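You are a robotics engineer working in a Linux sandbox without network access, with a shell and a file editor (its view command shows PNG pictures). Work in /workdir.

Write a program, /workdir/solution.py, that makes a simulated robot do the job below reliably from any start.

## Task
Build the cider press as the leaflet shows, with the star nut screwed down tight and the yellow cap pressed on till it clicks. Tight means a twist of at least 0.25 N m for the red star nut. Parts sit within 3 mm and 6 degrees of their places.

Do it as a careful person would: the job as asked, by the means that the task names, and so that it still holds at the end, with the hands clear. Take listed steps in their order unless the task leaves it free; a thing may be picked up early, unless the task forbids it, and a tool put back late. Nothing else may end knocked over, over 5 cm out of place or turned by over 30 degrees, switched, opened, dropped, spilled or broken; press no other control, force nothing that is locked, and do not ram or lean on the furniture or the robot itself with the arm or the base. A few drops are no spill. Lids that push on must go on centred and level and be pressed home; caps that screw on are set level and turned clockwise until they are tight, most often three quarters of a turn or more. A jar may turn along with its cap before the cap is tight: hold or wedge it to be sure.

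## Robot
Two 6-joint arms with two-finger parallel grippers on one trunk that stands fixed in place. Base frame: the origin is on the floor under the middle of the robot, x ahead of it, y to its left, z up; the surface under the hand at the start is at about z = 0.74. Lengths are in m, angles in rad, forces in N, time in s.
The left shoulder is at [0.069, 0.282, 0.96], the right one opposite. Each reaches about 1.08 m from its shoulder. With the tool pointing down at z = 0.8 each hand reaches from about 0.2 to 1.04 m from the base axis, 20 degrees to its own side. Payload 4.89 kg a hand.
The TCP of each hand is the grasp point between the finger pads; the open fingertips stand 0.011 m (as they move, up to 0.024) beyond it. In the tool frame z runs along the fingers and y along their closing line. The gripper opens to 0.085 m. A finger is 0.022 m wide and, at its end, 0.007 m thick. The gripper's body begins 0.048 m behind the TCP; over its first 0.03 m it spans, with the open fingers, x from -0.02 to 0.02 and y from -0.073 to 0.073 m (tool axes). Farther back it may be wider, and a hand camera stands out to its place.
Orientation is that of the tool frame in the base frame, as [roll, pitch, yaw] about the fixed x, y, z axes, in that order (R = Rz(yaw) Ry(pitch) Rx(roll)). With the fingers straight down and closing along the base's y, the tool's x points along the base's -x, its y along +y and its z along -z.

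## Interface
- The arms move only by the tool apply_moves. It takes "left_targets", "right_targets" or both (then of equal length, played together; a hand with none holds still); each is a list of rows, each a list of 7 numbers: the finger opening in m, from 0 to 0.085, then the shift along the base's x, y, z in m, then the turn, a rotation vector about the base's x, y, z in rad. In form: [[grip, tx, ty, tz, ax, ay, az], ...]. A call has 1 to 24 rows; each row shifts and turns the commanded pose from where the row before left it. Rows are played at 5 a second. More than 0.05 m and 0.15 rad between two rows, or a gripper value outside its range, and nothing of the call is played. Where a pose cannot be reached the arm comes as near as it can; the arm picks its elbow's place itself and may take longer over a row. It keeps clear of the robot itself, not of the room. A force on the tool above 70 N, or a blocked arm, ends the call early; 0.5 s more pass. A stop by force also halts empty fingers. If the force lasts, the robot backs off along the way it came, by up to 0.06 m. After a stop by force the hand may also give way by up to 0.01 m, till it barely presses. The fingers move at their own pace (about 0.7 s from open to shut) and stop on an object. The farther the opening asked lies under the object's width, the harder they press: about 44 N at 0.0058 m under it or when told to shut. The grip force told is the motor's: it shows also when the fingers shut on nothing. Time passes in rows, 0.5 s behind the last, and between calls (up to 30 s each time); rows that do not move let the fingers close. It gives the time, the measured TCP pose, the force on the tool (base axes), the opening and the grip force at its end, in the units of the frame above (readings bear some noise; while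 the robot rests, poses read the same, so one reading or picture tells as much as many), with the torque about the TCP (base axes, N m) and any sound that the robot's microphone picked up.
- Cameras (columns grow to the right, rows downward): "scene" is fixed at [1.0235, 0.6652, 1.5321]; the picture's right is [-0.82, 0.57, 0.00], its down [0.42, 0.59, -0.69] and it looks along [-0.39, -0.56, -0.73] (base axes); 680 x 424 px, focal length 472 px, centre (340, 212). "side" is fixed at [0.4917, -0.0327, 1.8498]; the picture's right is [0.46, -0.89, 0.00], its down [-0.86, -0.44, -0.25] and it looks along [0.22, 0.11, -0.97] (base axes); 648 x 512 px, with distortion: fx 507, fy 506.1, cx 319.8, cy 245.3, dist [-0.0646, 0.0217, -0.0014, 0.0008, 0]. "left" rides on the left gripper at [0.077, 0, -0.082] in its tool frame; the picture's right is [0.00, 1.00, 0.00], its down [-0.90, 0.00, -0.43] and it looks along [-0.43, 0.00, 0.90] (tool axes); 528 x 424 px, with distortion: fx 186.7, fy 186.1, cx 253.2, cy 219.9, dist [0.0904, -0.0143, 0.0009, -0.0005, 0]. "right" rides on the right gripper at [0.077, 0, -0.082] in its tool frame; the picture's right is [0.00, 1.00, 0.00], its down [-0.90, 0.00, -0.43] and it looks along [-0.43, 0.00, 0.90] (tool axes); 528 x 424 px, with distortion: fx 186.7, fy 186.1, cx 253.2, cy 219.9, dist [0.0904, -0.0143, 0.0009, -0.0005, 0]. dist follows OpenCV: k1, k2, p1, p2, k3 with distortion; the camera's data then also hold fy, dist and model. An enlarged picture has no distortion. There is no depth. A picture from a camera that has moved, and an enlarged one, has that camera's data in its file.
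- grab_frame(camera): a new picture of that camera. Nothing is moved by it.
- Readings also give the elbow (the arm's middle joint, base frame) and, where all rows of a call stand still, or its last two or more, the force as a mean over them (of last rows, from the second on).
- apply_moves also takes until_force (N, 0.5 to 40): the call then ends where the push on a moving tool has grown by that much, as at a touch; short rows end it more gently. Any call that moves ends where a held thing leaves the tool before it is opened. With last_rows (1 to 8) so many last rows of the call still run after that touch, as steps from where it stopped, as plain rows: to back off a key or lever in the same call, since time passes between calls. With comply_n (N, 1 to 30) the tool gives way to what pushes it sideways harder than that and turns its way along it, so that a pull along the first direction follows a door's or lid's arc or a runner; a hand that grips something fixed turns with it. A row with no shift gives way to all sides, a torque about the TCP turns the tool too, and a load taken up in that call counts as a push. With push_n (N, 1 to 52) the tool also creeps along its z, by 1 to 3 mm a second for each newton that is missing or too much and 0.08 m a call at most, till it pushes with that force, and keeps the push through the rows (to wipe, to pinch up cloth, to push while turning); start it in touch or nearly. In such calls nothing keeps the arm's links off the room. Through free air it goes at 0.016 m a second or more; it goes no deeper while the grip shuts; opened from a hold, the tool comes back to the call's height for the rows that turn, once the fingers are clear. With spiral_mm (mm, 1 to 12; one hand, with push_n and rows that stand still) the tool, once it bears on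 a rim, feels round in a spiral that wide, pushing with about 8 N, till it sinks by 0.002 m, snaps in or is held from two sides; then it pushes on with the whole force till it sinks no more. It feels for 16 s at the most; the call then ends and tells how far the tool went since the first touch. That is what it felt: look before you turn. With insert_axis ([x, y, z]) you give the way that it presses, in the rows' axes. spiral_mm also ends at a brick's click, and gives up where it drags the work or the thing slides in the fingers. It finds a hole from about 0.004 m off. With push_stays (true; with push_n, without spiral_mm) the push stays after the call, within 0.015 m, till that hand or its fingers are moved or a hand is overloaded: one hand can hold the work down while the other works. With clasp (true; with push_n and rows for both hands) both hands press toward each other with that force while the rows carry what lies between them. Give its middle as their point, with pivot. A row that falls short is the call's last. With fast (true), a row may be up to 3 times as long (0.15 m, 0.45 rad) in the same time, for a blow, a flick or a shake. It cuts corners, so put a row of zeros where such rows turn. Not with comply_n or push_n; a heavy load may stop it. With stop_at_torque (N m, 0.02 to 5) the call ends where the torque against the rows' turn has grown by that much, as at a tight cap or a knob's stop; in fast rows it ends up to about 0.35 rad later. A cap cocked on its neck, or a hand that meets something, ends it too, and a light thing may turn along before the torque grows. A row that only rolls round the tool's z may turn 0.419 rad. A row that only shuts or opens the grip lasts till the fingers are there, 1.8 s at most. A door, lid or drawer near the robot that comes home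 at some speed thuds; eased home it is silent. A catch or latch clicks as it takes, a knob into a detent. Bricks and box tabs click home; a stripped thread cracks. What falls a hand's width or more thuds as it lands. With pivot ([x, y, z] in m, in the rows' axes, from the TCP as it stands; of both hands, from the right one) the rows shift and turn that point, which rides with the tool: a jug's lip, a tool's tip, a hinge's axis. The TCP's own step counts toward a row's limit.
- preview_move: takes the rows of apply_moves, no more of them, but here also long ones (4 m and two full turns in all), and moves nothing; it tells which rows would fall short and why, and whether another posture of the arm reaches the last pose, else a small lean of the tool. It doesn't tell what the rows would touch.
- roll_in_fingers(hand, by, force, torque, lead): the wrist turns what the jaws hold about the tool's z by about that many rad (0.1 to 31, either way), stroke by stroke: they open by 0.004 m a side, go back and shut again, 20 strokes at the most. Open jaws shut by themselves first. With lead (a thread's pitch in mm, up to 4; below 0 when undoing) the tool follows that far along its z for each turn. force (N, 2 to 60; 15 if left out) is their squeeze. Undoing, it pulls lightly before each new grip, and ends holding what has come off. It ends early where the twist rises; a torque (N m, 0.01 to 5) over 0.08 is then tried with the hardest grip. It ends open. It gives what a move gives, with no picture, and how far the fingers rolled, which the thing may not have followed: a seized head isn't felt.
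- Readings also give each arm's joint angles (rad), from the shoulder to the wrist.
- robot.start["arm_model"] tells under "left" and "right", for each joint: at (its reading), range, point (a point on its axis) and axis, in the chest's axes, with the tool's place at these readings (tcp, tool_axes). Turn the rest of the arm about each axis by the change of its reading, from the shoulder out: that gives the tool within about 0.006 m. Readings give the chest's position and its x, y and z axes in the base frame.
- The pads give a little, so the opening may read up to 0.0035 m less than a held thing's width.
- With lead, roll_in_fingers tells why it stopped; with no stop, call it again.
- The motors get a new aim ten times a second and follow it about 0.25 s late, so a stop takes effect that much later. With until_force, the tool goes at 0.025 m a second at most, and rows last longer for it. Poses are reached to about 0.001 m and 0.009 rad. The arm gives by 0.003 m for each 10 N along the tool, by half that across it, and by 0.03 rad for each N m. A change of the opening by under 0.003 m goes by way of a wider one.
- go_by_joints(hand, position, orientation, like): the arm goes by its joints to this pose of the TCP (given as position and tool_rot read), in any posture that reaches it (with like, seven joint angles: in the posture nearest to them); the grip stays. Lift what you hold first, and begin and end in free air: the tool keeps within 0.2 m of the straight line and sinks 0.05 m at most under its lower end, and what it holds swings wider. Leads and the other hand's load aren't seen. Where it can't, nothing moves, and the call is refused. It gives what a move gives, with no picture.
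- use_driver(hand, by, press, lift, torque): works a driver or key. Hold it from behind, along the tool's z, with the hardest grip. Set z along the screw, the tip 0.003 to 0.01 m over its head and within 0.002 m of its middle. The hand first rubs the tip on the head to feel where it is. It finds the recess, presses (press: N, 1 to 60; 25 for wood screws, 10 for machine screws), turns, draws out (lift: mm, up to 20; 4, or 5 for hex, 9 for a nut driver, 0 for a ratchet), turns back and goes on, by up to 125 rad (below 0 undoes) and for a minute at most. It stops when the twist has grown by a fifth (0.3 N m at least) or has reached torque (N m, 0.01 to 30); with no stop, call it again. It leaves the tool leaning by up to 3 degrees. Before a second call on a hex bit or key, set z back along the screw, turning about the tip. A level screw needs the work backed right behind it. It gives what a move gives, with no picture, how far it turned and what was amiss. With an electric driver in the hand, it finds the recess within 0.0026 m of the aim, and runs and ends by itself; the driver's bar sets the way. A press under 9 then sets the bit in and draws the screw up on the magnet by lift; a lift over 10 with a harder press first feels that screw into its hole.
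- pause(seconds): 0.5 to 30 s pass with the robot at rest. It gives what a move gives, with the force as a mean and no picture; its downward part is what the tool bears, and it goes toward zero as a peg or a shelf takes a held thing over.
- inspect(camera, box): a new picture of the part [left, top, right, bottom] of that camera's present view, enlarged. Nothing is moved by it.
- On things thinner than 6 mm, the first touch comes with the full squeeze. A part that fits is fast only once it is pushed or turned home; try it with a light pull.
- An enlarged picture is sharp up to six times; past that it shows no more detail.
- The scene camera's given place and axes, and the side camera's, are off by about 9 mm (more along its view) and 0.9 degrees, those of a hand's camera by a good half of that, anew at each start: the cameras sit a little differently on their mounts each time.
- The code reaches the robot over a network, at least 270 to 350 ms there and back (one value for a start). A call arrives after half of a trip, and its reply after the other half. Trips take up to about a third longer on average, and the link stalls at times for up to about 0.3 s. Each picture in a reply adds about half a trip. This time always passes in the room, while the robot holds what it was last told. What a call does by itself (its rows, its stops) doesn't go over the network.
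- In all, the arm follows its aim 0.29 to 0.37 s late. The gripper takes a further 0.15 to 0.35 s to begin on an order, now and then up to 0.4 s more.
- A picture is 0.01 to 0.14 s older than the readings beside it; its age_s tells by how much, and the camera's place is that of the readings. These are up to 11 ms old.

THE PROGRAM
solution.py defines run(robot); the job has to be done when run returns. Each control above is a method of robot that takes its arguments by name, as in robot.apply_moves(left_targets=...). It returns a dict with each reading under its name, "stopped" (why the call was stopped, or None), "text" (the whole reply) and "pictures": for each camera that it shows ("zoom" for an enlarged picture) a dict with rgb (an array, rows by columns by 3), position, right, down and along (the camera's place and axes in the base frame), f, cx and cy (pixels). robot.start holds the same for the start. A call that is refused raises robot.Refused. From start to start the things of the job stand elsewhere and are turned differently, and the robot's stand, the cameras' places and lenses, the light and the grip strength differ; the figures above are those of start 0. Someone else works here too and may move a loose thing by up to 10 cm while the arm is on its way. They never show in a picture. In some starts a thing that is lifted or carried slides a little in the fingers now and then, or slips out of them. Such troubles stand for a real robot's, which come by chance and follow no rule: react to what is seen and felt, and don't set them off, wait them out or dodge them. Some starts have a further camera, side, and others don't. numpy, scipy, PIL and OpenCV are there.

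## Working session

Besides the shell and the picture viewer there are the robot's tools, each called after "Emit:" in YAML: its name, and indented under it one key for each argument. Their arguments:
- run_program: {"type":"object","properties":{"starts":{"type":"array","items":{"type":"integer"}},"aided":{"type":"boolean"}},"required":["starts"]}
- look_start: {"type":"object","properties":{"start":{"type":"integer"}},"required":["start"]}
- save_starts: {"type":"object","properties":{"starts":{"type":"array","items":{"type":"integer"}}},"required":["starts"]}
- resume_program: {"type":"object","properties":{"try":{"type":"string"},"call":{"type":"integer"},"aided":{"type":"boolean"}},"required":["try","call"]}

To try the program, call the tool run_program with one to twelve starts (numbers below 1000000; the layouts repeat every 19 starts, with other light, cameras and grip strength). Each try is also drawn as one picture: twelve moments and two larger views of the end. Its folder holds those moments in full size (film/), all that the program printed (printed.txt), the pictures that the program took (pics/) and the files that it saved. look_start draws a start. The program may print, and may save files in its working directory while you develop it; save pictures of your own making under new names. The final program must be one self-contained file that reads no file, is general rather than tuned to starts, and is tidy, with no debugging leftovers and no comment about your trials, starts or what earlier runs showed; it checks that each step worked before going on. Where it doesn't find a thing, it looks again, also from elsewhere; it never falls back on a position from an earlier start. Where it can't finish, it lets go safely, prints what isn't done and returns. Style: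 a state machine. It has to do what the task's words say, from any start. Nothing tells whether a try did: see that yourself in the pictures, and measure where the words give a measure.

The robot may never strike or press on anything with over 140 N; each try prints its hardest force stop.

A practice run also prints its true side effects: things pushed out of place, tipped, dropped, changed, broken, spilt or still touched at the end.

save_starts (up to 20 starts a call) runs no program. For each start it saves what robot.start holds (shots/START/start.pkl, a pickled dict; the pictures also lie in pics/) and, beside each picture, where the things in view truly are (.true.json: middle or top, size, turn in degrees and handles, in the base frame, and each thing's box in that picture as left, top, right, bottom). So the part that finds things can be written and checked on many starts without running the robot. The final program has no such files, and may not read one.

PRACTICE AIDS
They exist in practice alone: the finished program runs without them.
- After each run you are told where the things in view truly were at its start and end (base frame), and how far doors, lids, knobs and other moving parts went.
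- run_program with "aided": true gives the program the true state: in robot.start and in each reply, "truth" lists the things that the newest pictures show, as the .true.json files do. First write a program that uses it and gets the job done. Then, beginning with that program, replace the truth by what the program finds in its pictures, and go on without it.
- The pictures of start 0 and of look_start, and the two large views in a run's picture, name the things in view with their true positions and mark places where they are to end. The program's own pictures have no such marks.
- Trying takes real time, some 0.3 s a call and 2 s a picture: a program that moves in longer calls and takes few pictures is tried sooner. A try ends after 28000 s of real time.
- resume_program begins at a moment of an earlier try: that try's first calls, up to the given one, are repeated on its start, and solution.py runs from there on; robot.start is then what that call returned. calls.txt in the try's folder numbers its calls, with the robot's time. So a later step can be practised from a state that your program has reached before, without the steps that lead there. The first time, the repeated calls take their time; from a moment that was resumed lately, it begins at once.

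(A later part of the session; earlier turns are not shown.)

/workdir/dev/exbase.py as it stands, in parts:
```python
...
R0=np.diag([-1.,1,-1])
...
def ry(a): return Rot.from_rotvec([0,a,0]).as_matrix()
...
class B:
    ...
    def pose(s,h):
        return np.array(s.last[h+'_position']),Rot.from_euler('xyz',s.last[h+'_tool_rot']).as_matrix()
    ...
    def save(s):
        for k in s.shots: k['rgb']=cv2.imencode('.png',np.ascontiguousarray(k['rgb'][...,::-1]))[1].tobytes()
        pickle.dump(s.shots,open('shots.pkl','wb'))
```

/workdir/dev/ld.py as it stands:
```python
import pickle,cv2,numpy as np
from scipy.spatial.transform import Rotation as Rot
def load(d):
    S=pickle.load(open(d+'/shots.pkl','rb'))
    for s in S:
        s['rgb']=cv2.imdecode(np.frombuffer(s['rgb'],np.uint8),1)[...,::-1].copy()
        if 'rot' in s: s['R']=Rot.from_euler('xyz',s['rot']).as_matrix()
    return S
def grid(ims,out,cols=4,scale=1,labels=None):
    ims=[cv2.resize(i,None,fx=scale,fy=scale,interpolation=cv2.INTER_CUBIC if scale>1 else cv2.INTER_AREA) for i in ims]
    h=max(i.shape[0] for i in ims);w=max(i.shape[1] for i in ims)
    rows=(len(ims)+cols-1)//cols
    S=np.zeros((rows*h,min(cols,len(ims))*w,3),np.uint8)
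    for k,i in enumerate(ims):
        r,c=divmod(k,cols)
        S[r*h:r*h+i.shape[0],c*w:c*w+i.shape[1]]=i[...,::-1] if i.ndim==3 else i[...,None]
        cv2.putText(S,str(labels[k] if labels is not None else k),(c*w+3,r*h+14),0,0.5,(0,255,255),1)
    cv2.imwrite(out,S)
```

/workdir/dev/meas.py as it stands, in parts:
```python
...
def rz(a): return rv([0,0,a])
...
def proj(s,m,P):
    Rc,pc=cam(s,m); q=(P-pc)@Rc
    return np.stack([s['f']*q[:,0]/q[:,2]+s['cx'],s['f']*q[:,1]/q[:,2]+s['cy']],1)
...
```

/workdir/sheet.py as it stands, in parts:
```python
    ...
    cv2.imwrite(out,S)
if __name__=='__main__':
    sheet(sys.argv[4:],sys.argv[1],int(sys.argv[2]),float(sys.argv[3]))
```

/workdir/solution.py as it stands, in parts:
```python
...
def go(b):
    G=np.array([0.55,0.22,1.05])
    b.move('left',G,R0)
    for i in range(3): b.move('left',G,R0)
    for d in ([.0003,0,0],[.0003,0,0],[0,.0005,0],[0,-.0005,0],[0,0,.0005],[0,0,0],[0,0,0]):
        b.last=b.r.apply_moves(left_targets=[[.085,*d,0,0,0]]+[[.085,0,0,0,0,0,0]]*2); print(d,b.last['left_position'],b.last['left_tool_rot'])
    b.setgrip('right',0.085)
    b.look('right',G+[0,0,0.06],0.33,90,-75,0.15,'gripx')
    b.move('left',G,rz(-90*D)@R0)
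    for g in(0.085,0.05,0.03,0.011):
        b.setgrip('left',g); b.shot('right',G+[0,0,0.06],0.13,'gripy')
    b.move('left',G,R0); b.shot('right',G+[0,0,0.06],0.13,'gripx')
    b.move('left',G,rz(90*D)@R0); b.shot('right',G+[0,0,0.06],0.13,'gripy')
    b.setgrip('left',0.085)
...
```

```bash
cd /workdir; d=$(ls -d runs/* | tail -1); cat $d/printed.txt | grep -v -E '^(left_|right_|chest|clock)' | cut -c1-200 | sed 's/  */ /g' | awk 'NR<28 || /grip|stopped|touch|force|Error/ || !/None/'; cd dev; python3 - <<E
from ld import *
S=load('../$d')
grid([s['rgb'] for s in S[:12]],'../s1.png',4,0.9)
grid([s['rgb'] for s in S[12:]],'../s2.png',5,0.75,range(12,99))
E
```

```text
move left 3 [0.55 0.22 1.05] err [-1.7 -0.4 -0.9] [ 0.02 -0. -0.03] None [0.8, 0.8, 0.1] [0.0, -0.04, -0.02] 0.0851 0.0 2.1
move left 1 [0.55 0.22 1.05] err [0.6 0.2 0.2] [ 0.02 -0. -0.03] None [-0.5, 0.5, 0.4] [0.0, 0.01, -0.04] 0.0851 0.0 3.9
move left 1 [0.55 0.22 1.05] err [0.5 0.2 0.3] [ 0.02 -0. -0.03] None [0.3, 0.5, 0.8] [-0.02, 0.01, 0.02] 0.0851 0.1 5.7
move left 1 [0.55 0.22 1.05] err [0.5 0.2 0.3] [ 0.02 -0. -0.03] None [0.1, 0.0, -0.4] [0.02, 0.01, 0.0] 0.0851 0.0 7.4
[0.0003, 0, 0] [0.5505, 0.2202, 1.0503] [-3.142, 0.0, 3.141]
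[0.0003, 0, 0] [0.5511, 0.22, 1.0512] [-3.142, 0.0, 3.141]
[0, 0.0005, 0] [0.5517, 0.2206, 1.051] [-3.142, 0.0, 3.141]
[0, -0.0005, 0] [0.5508, 0.2199, 1.0514] [-3.142, 0.0, 3.141]
[0, 0, 0.0005] [0.5508, 0.2199, 1.0513] [-3.142, 0.0, 3.141]
[0, 0, 0] [0.5508, 0.2199, 1.0513] [-3.142, 0.0, 3.141]
[0, 0, 0] [0.5508, 0.2199, 1.0513] [-3.142, 0.0, 3.141]
grip 0.085 0.0852 0.0 [0.8, -0.3, 0.0] 20.2
move right 14 [ 0.55 -0.0102 1.1837] err [-1.6 0.3 -0.3] [ 0. -0.23 -0.19] None [0.7, -0.3, 0.0] [0.0, 0.02, -0.01] 0.0852 0.0 24.6
shot 0 gripx
move left 12 [0.55 0.22 1.05] err [ 0.5 0.3 -0.6] [-0.11 0.09 0.13] None [-0.3, -0.4, 0.4] [0.03, -0.02, 0.02] 0.0851 0.1 29.0
grip 0.085 0.0851 0.0 [0.2, -0.7, 0.8] 30.8
shot 1 gripy
grip 0.05 0.0503 0.1 [0.7, -0.7, 0.3] 33.7
shot 2 gripy
grip 0.03 0.0303 0.1 [0.6, -0.3, 0.3] 36.5
shot 3 gripy
grip 0.011 0.0114 0.1 [-0.7, 0.1, 0.3] 39.2
shot 4 gripy
move left 12 [0.55 0.22 1.05] err [ 0.3 -0.3 -0.3] [-0.03 -0.11 -0.09] None [0.3, -0.4, -0.2] [0.0, 0.03, -0.02] 0.0114 0.0 43.6
shot 5 gripx
move left 12 [0.55 0.22 1.05] err [ 0. 0.1 -0.3] [-0.17 0.03 0.22] None [0.3, -0.3, 0.4] [-0.01, -0.03, 0.01] 0.0114 0.0 48.1
shot 6 gripy
grip 0.085 0.0851 0.1 [0.4, -0.8, 0.5] 51.1
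shot 7 spindle
shot 8 spindle
shot 9 spout
shot 10 spout
shot 11 strainer
shot 12 strainer
shot 13 strainer
shot 14 nut
shot 15 nut
shot 16 nut
grip 0.0 0.0171 31.9 [-0.8, -0.4, 0.2] 111.1
move right 5 [ 0.795 -0.2912 0.97 ] err [ 0.6 1.3 -8.4] [-0.32 -0.23 0.43] stopped in row 7 (right hand): the held thing left the tool; the commanded pose is now the measured one [1.2, 0.0, 0.0] 
shot 17 hoop_own
shot 18 hoop_under
shot 19 hoop_under
move right 3 [ 0.795 -0.2912 0.765 ] err [-2.4 -0.1 14.8] [-0.09 -0.23 -0.03] stopped in row 3 (right hand): the force on the tool changed by as much as was asked; the commanded pose now lies on the
right joints allow a turn about the tool's z of: [2.967, -2.967]
stopped in row 3 (right hand): the force on the tool changed by as much as was asked; the commanded pose now lies on the row's line, as far along as the tool got
grip 0.04 0.0399 0.0 [-0.2, -0.7, 0.1] 148.6
grip 0.0 0.0356 32.1 [-1.0, -0.4, -0.6] 160.1
move right 3 [ 0.5866 -0.2775 0.79 ] err [ 0.1 0.7 -0.7] [-0.31 0.24 -0.37] stopped in row 6 (right hand): the held thing left the tool; the commanded pose is now the measured one [0.8, -0.6, -0.4
shot 20 nut_own
shot 21 nut_under
shot 22 nut_under
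move right 3 [ 0.5866 -0.2775 0.767 ] err [ 1. 0.3 18.8] [ 0.05 -0.14 -0.32] stopped in row 2 (right hand): the force on the tool changed by as much as was asked; the commanded pose now lies on the
right joints allow a turn about the tool's z of: [2.618, -3.316]
stopped in row 2 (right hand): the force on the tool changed by as much as was asked; the commanded pose now lies on the row's line, as far along as the tool got
grip 0.045 0.0449 0.0 [-0.1, -0.1, 0.5] 196.8
grip 0.0 0.0341 31.6 [0.5, -0.2, -0.7] 208.4
shot 23 plate_own
shot 24 plate_under
shot 25 plate_under
right joints allow a turn about the tool's z of: [3.142, -2.793]
grip 0.05 0.0499 0.0 [-0.5, -0.5, -0.6] 246.4
grip 0.0 0.022 31.5 [0.1, 0.2, 0.6] 261.2
shot 26 ring_own
shot 27 ring_under
shot 28 ring_under
move left 3 [0.5555 0.2832 0.765 ] err [-0.7 -0.7 3. ] [-0.1 0.21 -0.35] stopped in row 3 (left hand): the force on the tool changed by as much as was asked; the commanded pose now lies on the row'
left joints allow a turn about the tool's z of: [3.316, -2.618]
stopped in row 3 (left hand): the force on the tool changed by as much as was asked; the commanded pose now lies on the row's line, as far along as the tool got
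grip 0.04 0.0405 0.0 [-0.1, 0.3, 0.3] 298.7
shot 29 stave
shot 30 stave
shot 31 stave
grip 0.0 0.0106 32.0 [0.2, 0.6, 0.2] 326.2
shot 32 stave_own
shot 33 stave_under
shot 34 stave_under
move left 3 [0.7232 0.1857 0.845 ] err [0.1 0.1 3. ] [ 0.05 0.11 -0.22] stopped in row 3 (left hand): the force on the tool changed by as much as was asked; the commanded pose now lies on the row's l
left joints allow a turn about the tool's z of: [2.967, -2.967]
stopped in row 3 (left hand): the force on the tool changed by as much as was asked; the commanded pose now lies on the row's line, as far along as the tool got
grip 0.028 0.028 0.0 [-0.1, 0.8, 0.3] 362.9
```

View /workdir/s1.png

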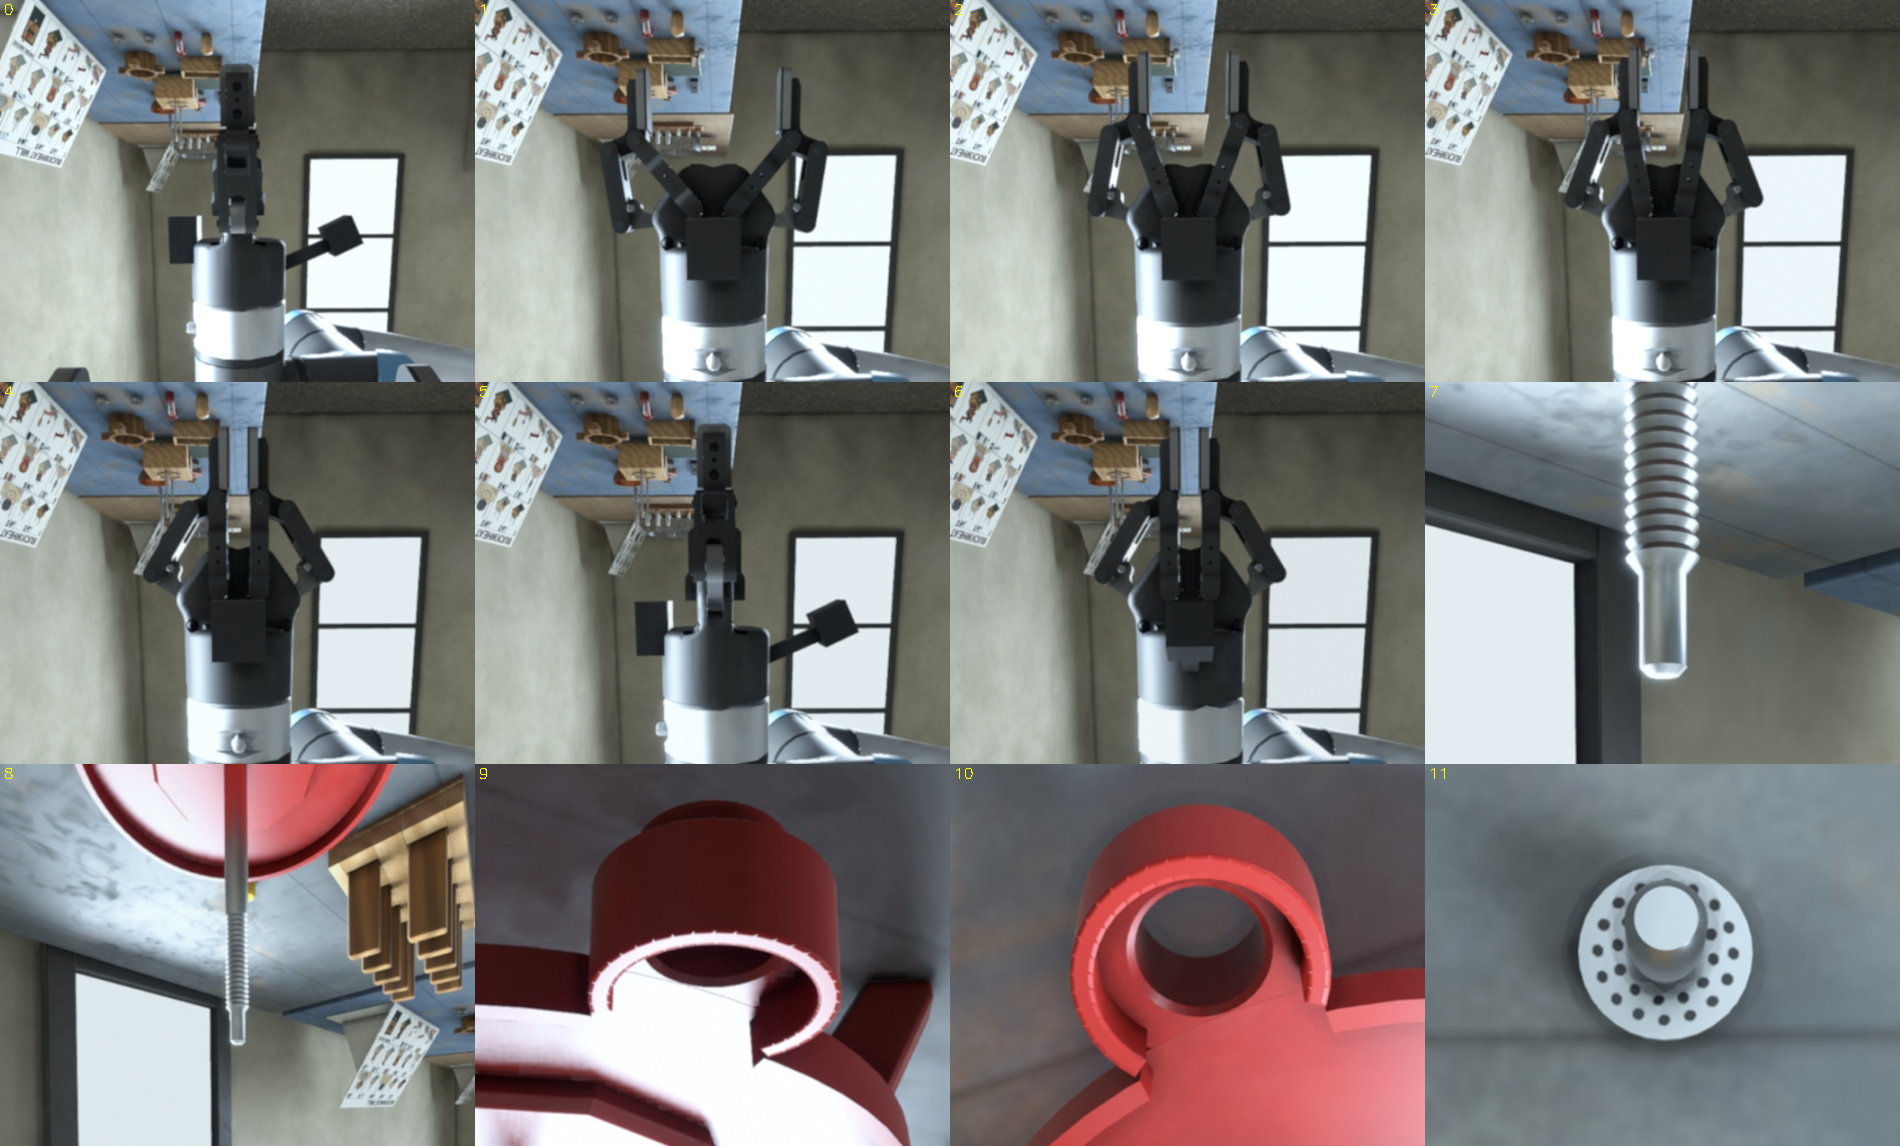

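View /workdir/s2.png

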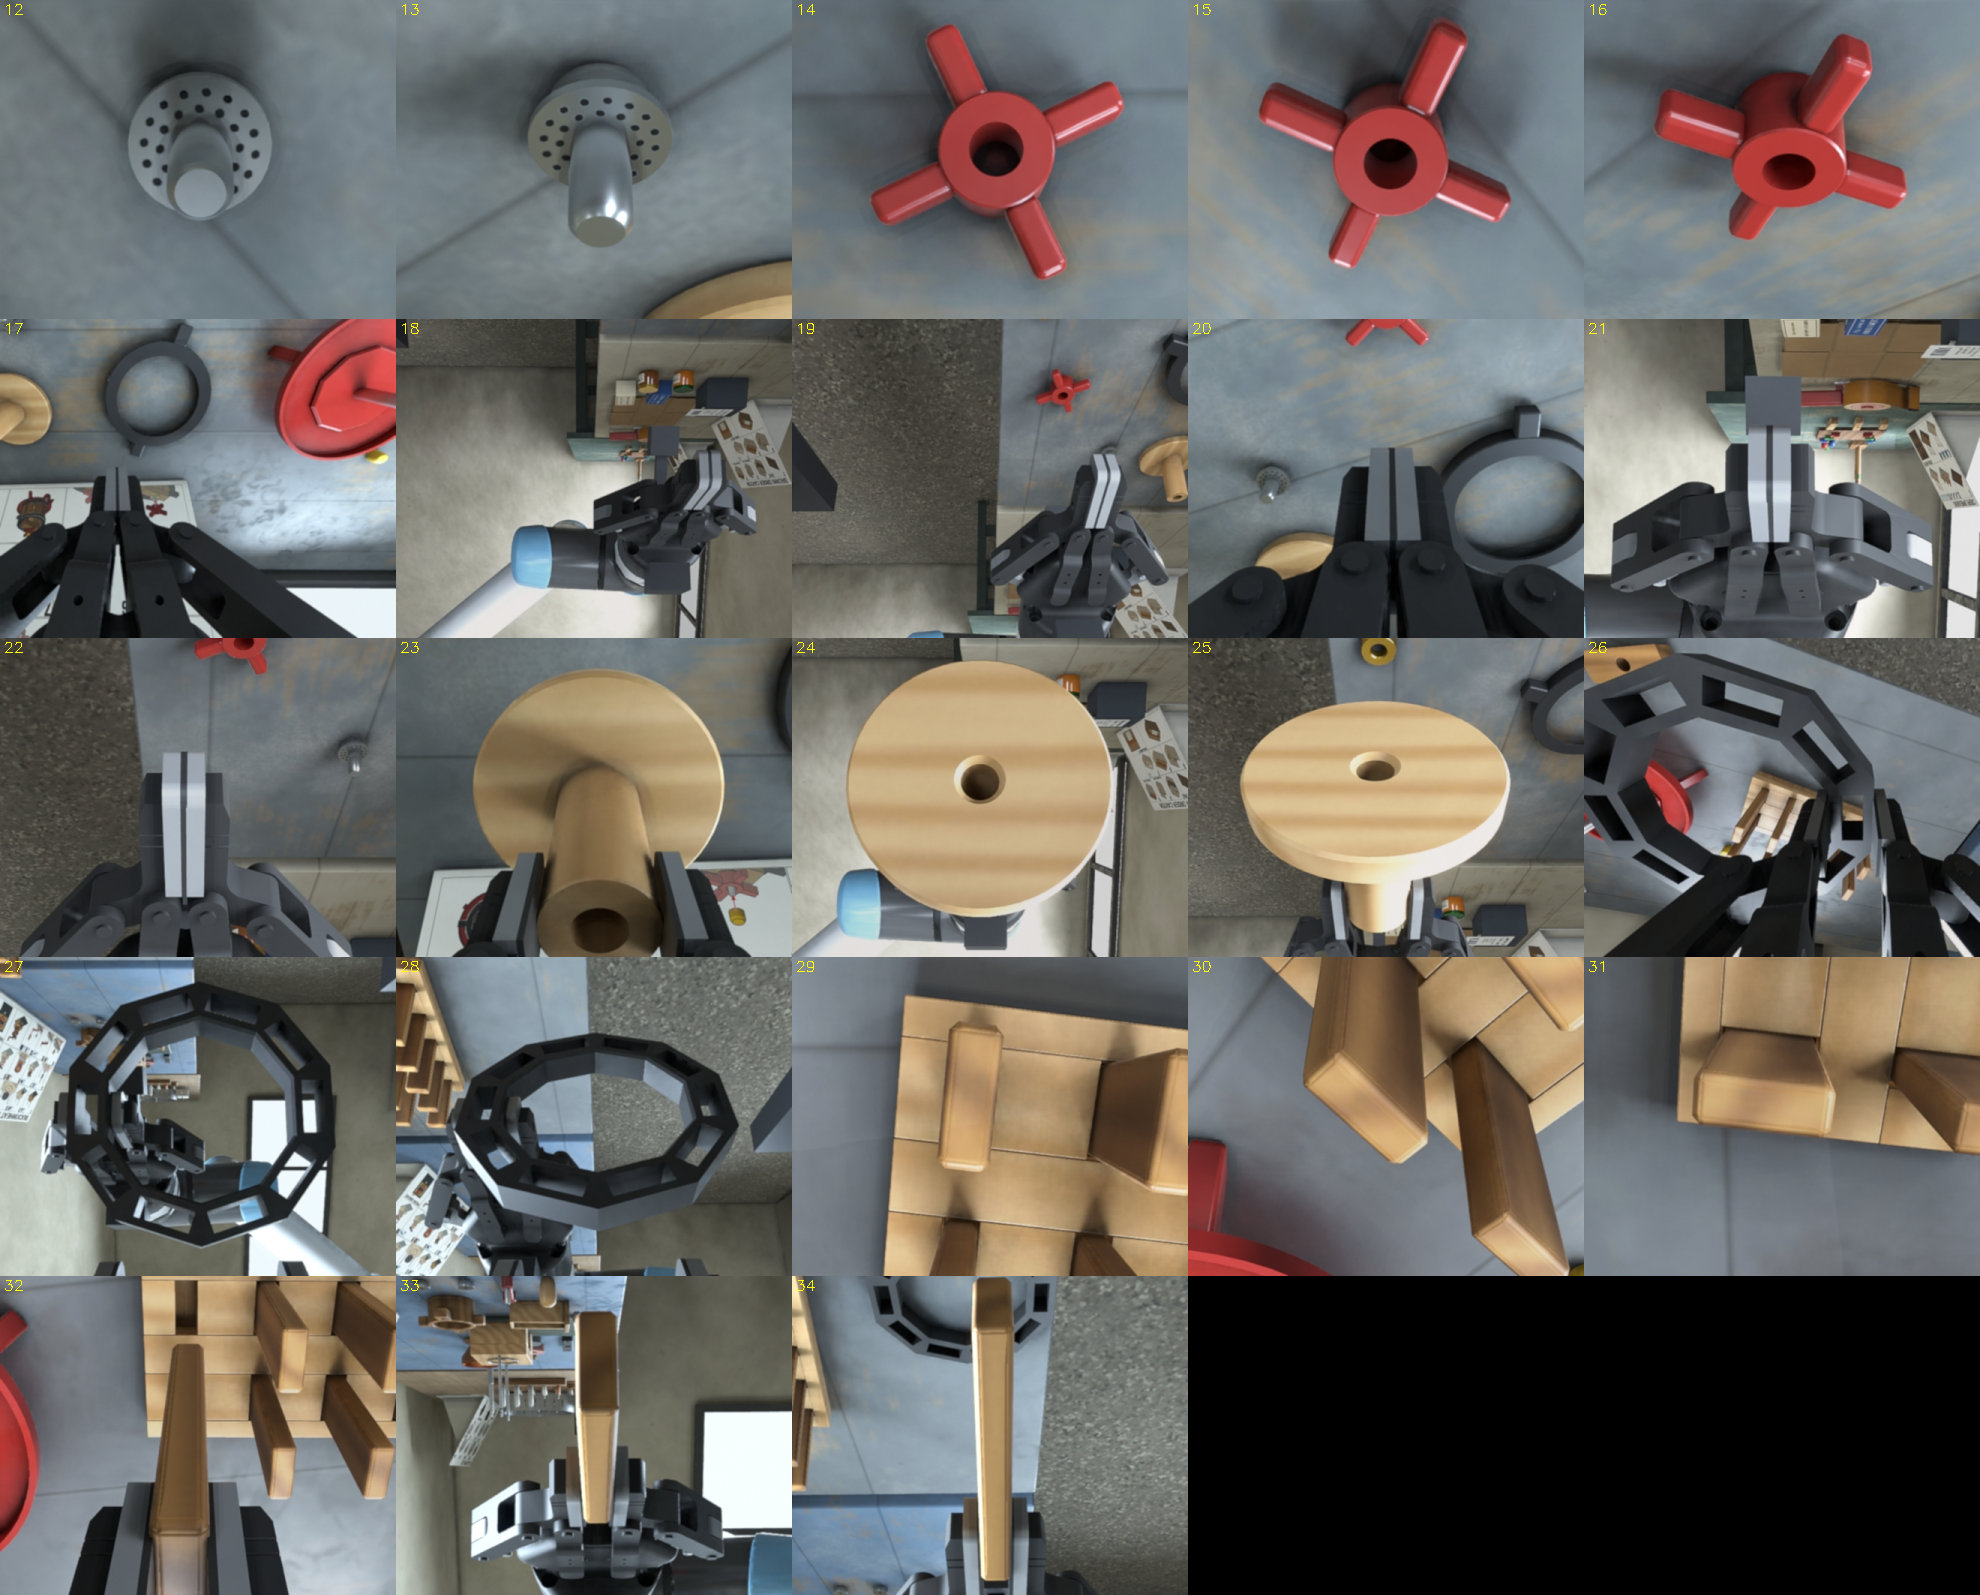

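```bash
cd /workdir; d=runs/004_start13; grep -E '^(move|grip|shot)' $d/printed.txt | sed 's/  */ /g; s/stopped in row.*: \(the held\|the force\)[^[]*/STOP /' | awk '/grip 0.0 /{c=6} c>0{print;c--}' | cut -c1-170; cd dev; cat > m3.py <<'E'
from meas import *
S=load('../runs/004_start13')
p0,M=pickle.load(open('m1.pkl','rb'))
def plane(s,o,ex,ey,rx_,ry_,res,step=0.01):
    gx=np.arange(*rx_,res);gy=np.arange(*ry_,res);X,Y=np.meshgrid(gx,gy)
    P=o+X.reshape(-1,1)*ex+Y.reshape(-1,1)*ey
    uv=proj(s,M[s['hand']],P).reshape(len(gy),len(gx),2).astype(np.float32)
    im=cv2.remap(s['rgb'],uv[...,0],uv[...,1],cv2.INTER_CUBIC); im=((im/255.)**.6*255).astype(np.uint8)
    ov=im.copy()
    for v in np.arange(np.ceil(rx_[0]/step),rx_[1]/step)*step:
        u=int(round((v-rx_[0])/res)); cv2.line(ov,(u,0),(u,9999),(0,255,0),1); cv2.putText(im,'%d'%round(v*1e3),(u-8,im.shape[0]-4),0,.33,(255,255,0))
    for v in np.arange(np.ceil(ry_[0]/step),ry_[1]/step)*step:
        u=int(round((v-ry_[0])/res)); cv2.line(ov,(0,u),(9999,u),(0,255,0),1); cv2.putText(im,'%d'%round(v*1e3),(0,u+4),0,.33,(255,255,0))
    return cv2.addWeighted(im,.75,ov,.25,0)
if __name__=='__main__':
    ims=[]
    for i,ax in((5,0),(4,1),(3,1),(1,1)):
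        L=S[i]['last'];R=Rot.from_euler('xyz',L['left_tool_rot']).as_matrix()
        ims.append(plane(S[i],np.array(L['left_position']),R[:,ax],R[:,2],(-.08,.11) if ax==0 else (-.08,.08),(-.2,.035),0.00038))
    c=np.array([.7757,.0024,0.74]);e=rz(45*D)[:,1]
    grid(ims,'../s1.png',4)
    grid([plane(S[7],c,e,np.array([0,0,1.]),(-.015,.015),(.17,.225),0.0001,.005),plane(S[8],c,e,np.array([0,0,1.]),(-.03,.03),(.04,.225),0.00033,.01)],'../s2.png',2)
E
python3 m3.py
```

```text
grip 0.0 0.0171 31.9 [-0.8, -0.4, 0.2] 111.1
move right 2 [ 0.795 -0.2912 0.788 ] err [-0.1 -1.7 -1.2] [ 0.38 0.17 -0.09] None [-0.3, 0.7, -1.1] [-0.1, 0.01, -0.02] 0.0171 31.8 113.0
move right 5 [ 0.795 -0.2912 0.97 ] err [ 0.6 1.3 -8.4] [-0.32 -0.23 0.43] STOP [1.2, 0.0, 0.0] [-0.03, 0.05, 0.01] 0.0 25.7 115.2
shot 17 hoop_own
move right 7 [ 0.55 -0.2 1.05] err [ 0.8 0.3 -0.5] [-0.02 -0.29 -0.09] None [0.1, -0.8, -0.3] [-0.02, 0.01, 0.0] 0.0 25.9 118.6
move right 14 [ 0.55 -0.05 1.05] err [-1.4 -1.3 -0.5] [-0.21 -0.11 0.03] None [-0.1, 0.0, -0.1] [0.02, -0.01, -0.02] 0.0 25.4 123.0
grip 0.0 0.0356 32.1 [-1.0, -0.4, -0.6] 160.1
move right 3 [ 0.5866 -0.2775 0.79 ] err [ 0.1 0.7 -0.7] [-0.31 0.24 -0.37] STOP [0.8, -0.6, -0.4] [0.01, -0.01, -0.03] 0.0002 25.8 162.4
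move right 5 [ 0.5866 -0.2775 0.97 ] err [1.7 1.5 0.3] [0.05 0.04 0.03] None [0.1, 0.6, 0.2] [0.03, -0.02, 0.02] 0.0002 25.9 164.9
shot 20 nut_own
move right 3 [ 0.55 -0.2 1.05] err [ 0.4 -0.4 -0.3] [-0.03 -0.06 0.02] None [0.0, 0.1, -0.2] [-0.04, -0.01, 0.01] 0.0002 26.1 167.6
move right 14 [ 0.55 -0.05 1.05] err [-1.9 -1.1 -0.1] [ 0.19 0.03 -0.1 ] None [0.3, -0.6, -0.3] [-0.01, -0.01, 0.04] 0.0002 25.6 172.0
grip 0.0 0.0341 31.6 [0.5, -0.2, -0.7] 208.4
move right 2 [ 0.8133 -0.4412 0.85 ] err [ 0.7 1.2 -0.9] [-0.09 -0.4 -0.38] None [-1.0, 0.0, -2.0] [0.0, 0.02, 0.01] 0.0341 31.4 210.4
move right 3 [ 0.8133 -0.4412 0.97 ] err [1.1 2. 0.8] [-0.21 0.17 0.09] None [1.0, -0.6, -1.4] [0.01, -0.02, -0.01] 0.0341 31.9 212.6
shot 23 plate_own
move right 9 [ 0.55 -0.2 1.05] err [-1.8 -2.9 -0.7] [0.09 0.29 0.09] None [-0.3, 0.7, -1.5] [-0.03, -0.02, 0.01] 0.0341 32.0 216.4
move right 14 [ 0.55 -0.05 1.05] err [ 0.4 -0.3 1.8] [0.02 0.11 0.12] None [-0.4, 0.4, -0.7] [-0.09, -0.02, -0.02] 0.0341 31.7 220.8
grip 0.0 0.022 31.5 [0.1, 0.2, 0.6] 261.2
move left 3 [0.5555 0.2832 0.788 ] err [-0.3 -0.4 0.7] [-0.27 -0.21 -0.23] None [0.0, -0.5, -1.7] [0.1, 0.05, -0.01] 0.022 31.5 263.4
move left 5 [0.5555 0.2832 0.97 ] err [ 0. -0.6 -1.2] [ 0.23 -0.04 0.28] None [-0.7, 0.1, -1.2] [0.1, 0.04, 0.0] 0.022 32.5 266.0
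shot 26 ring_own
move left 3 [0.55 0.2 1.05] err [-2.3 -0.1 1. ] [0.09 0.11 0.02] None [-0.4, 0.2, -2.3] [0.12, 0.02, 0.0] 0.022 31.2 268.8
move left 14 [0.55 0.05 1.05] err [ 2.8 -0.2 -1.3] [-0.19 -0.21 0.07] None [-0.9, 0.1, -2.1] [0.01, -0.15, 0.0] 0.022 31.7 273.2
grip 0.0 0.0106 32.0 [0.2, 0.6, 0.2] 326.2
move left 2 [0.7232 0.1857 0.868 ] err [ 0.5 -0.6 0.7] [-0.36 0.15 0.41] None [-0.9, 0.8, -0.3] [-0.02, 0.01, 0.0] 0.0106 32.2 328.2
move left 3 [0.7232 0.1857 0.97 ] err [-0.4 0.6 1.1] [ 0.34 0.19 -0.11] None [-0.8, 0.1, 0.4] [0.01, 0.01, 0.0] 0.0106 31.8 330.4
shot 32 stave_own
move left 5 [0.55 0.2 1.05] err [-0.2 -0.5 -2.1] [-0.03 0. -0.02] None [-0.6, -0.2, -0.6] [0.07, 0.0, -0.01] 0.0106 31.7 333.4
move left 14 [0.55 0.05 1.05] err [ 1. -0.2 -0.3] [ 0.1 -0.13 -0.15] None [0.2, 0.3, -0.7] [0.0, 0.0, 0.01] 0.0106 31.9 337.8
```

View /workdir/s1.png

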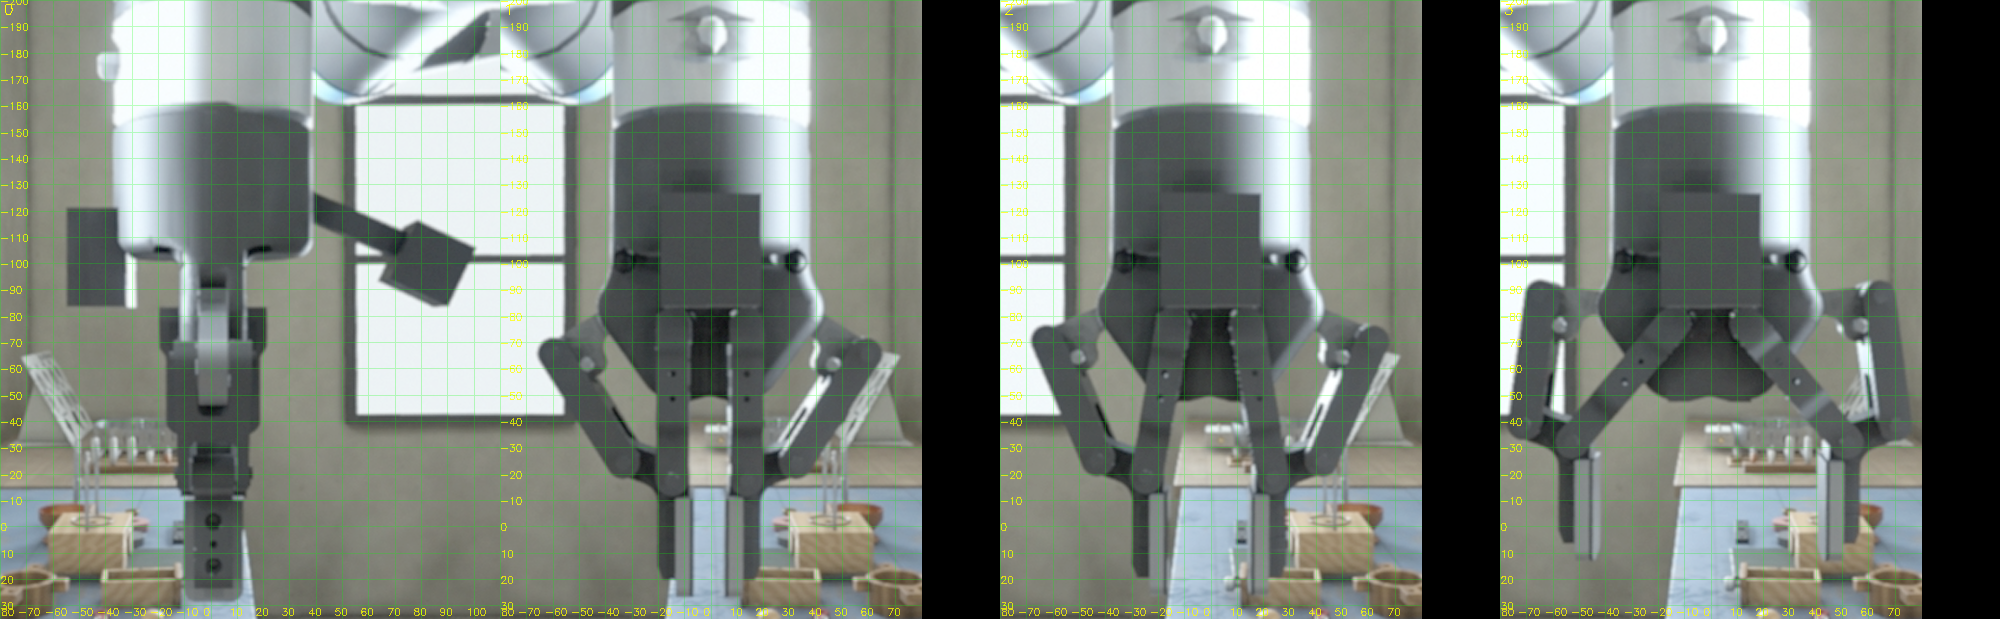

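View /workdir/s2.png

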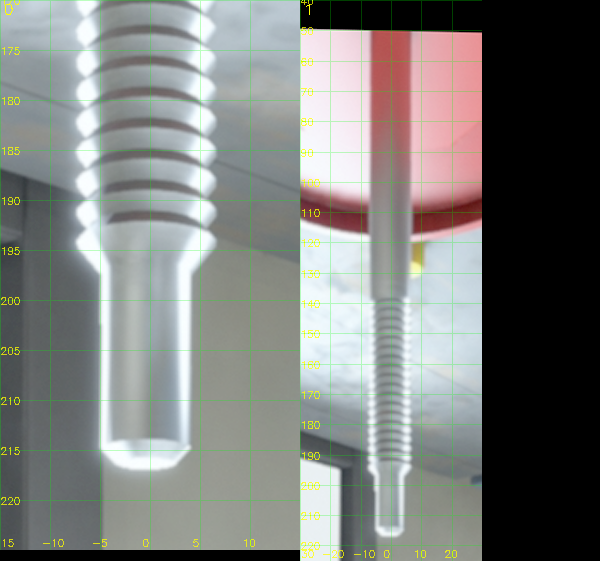

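```bash
cd /workdir; cat dev/exbase.py > solution.py; cat >> solution.py <<'E'
def run(robot):
    b=B(robot)
    try: go(b)
    finally: b.save()
def go(b):
    rng=np.random.default_rng(int(b.last['left_position'][0]*1e4))
    cmd={h:list(b.pose(h)) for h in('left','right')}
    def mv(h,p,R,tag,settle=2,quiet=False):
        p0,Ra=cmd[h]; d=np.array(p)-p0; w=Rot.from_matrix(R@Ra.T).as_rotvec()
        n=int(max(1,np.ceil(np.linalg.norm(d)/.03),np.ceil(np.linalg.norm(w)/0.09)))
        s=np.diff((1-np.cos(np.linspace(0,np.pi,n+1)))/2)
        rows=[[.085,*(d*k),*(w*k)] for k in s]+[[.085,0,0,0,0,0,0]]*settle
        for i in range(0,len(rows),24): b.last=b.r.apply_moves(**{h+'_targets':[[float(x) for x in r] for r in rows[i:i+24]]})
        cmd[h]=[np.array(p),R]
    def err(h,p,R,tag):
        p1,R1=b.pose(h); print(tag,np.round((p1-p)*1e3,1),np.round(Rot.from_matrix(R1@R.T).as_rotvec()/D,2),b.last['stopped'] or '',b.last['clock'])
        return p1-p,Rot.from_matrix(R1@R.T).as_rotvec()
    def pic(h,box,name):
        rep=b.r.inspect(camera=h,box=box); k=dict(rep['pictures']['zoom']); k.update(name=name,hand=h,p=np.array(b.last[h+'_position']),rot=np.array(b.last[h+'_tool_rot']),box=box); b.shots.append(k)
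    for h,sg in(('left',1),('right',-1)):
        for y in(0.45,0.17):
            p=np.array([0.56,sg*y,1.13]);R=ry(-6*D)@R0
            mv(h,p,R,''); err(h,p,R,'survey')
            pic(h,[150,20,355,185],'near'); pic(h,[165,125,340,265],'far')
        for i in range(2):
            p=np.array([0.65,sg*0.1,1.02])+rng.uniform(-1,1,3)*[.1,.08,.02];R=rz(rng.uniform(-1,1))@R0
            mv(h,p,R,''); err(h,p,R,'arrive')
            mv(h,p,R,''); e,w=err(h,p,R,' wait')
            for j in range(3):
                mv(h,cmd[h][0]-e,Rot.from_rotvec(-w).as_matrix()@cmd[h][1],''); e,w=err(h,p,R,' corr')
            for j in range(3):
                p=p-[0,0,.004]; mv(h,cmd[h][0]-[0,0,.004],cmd[h][1],''); e,w=err(h,p,R,' down')
        mv(h,[0.4,sg*.5,1.1],R0,'')
E
```

```text
(no output)
```

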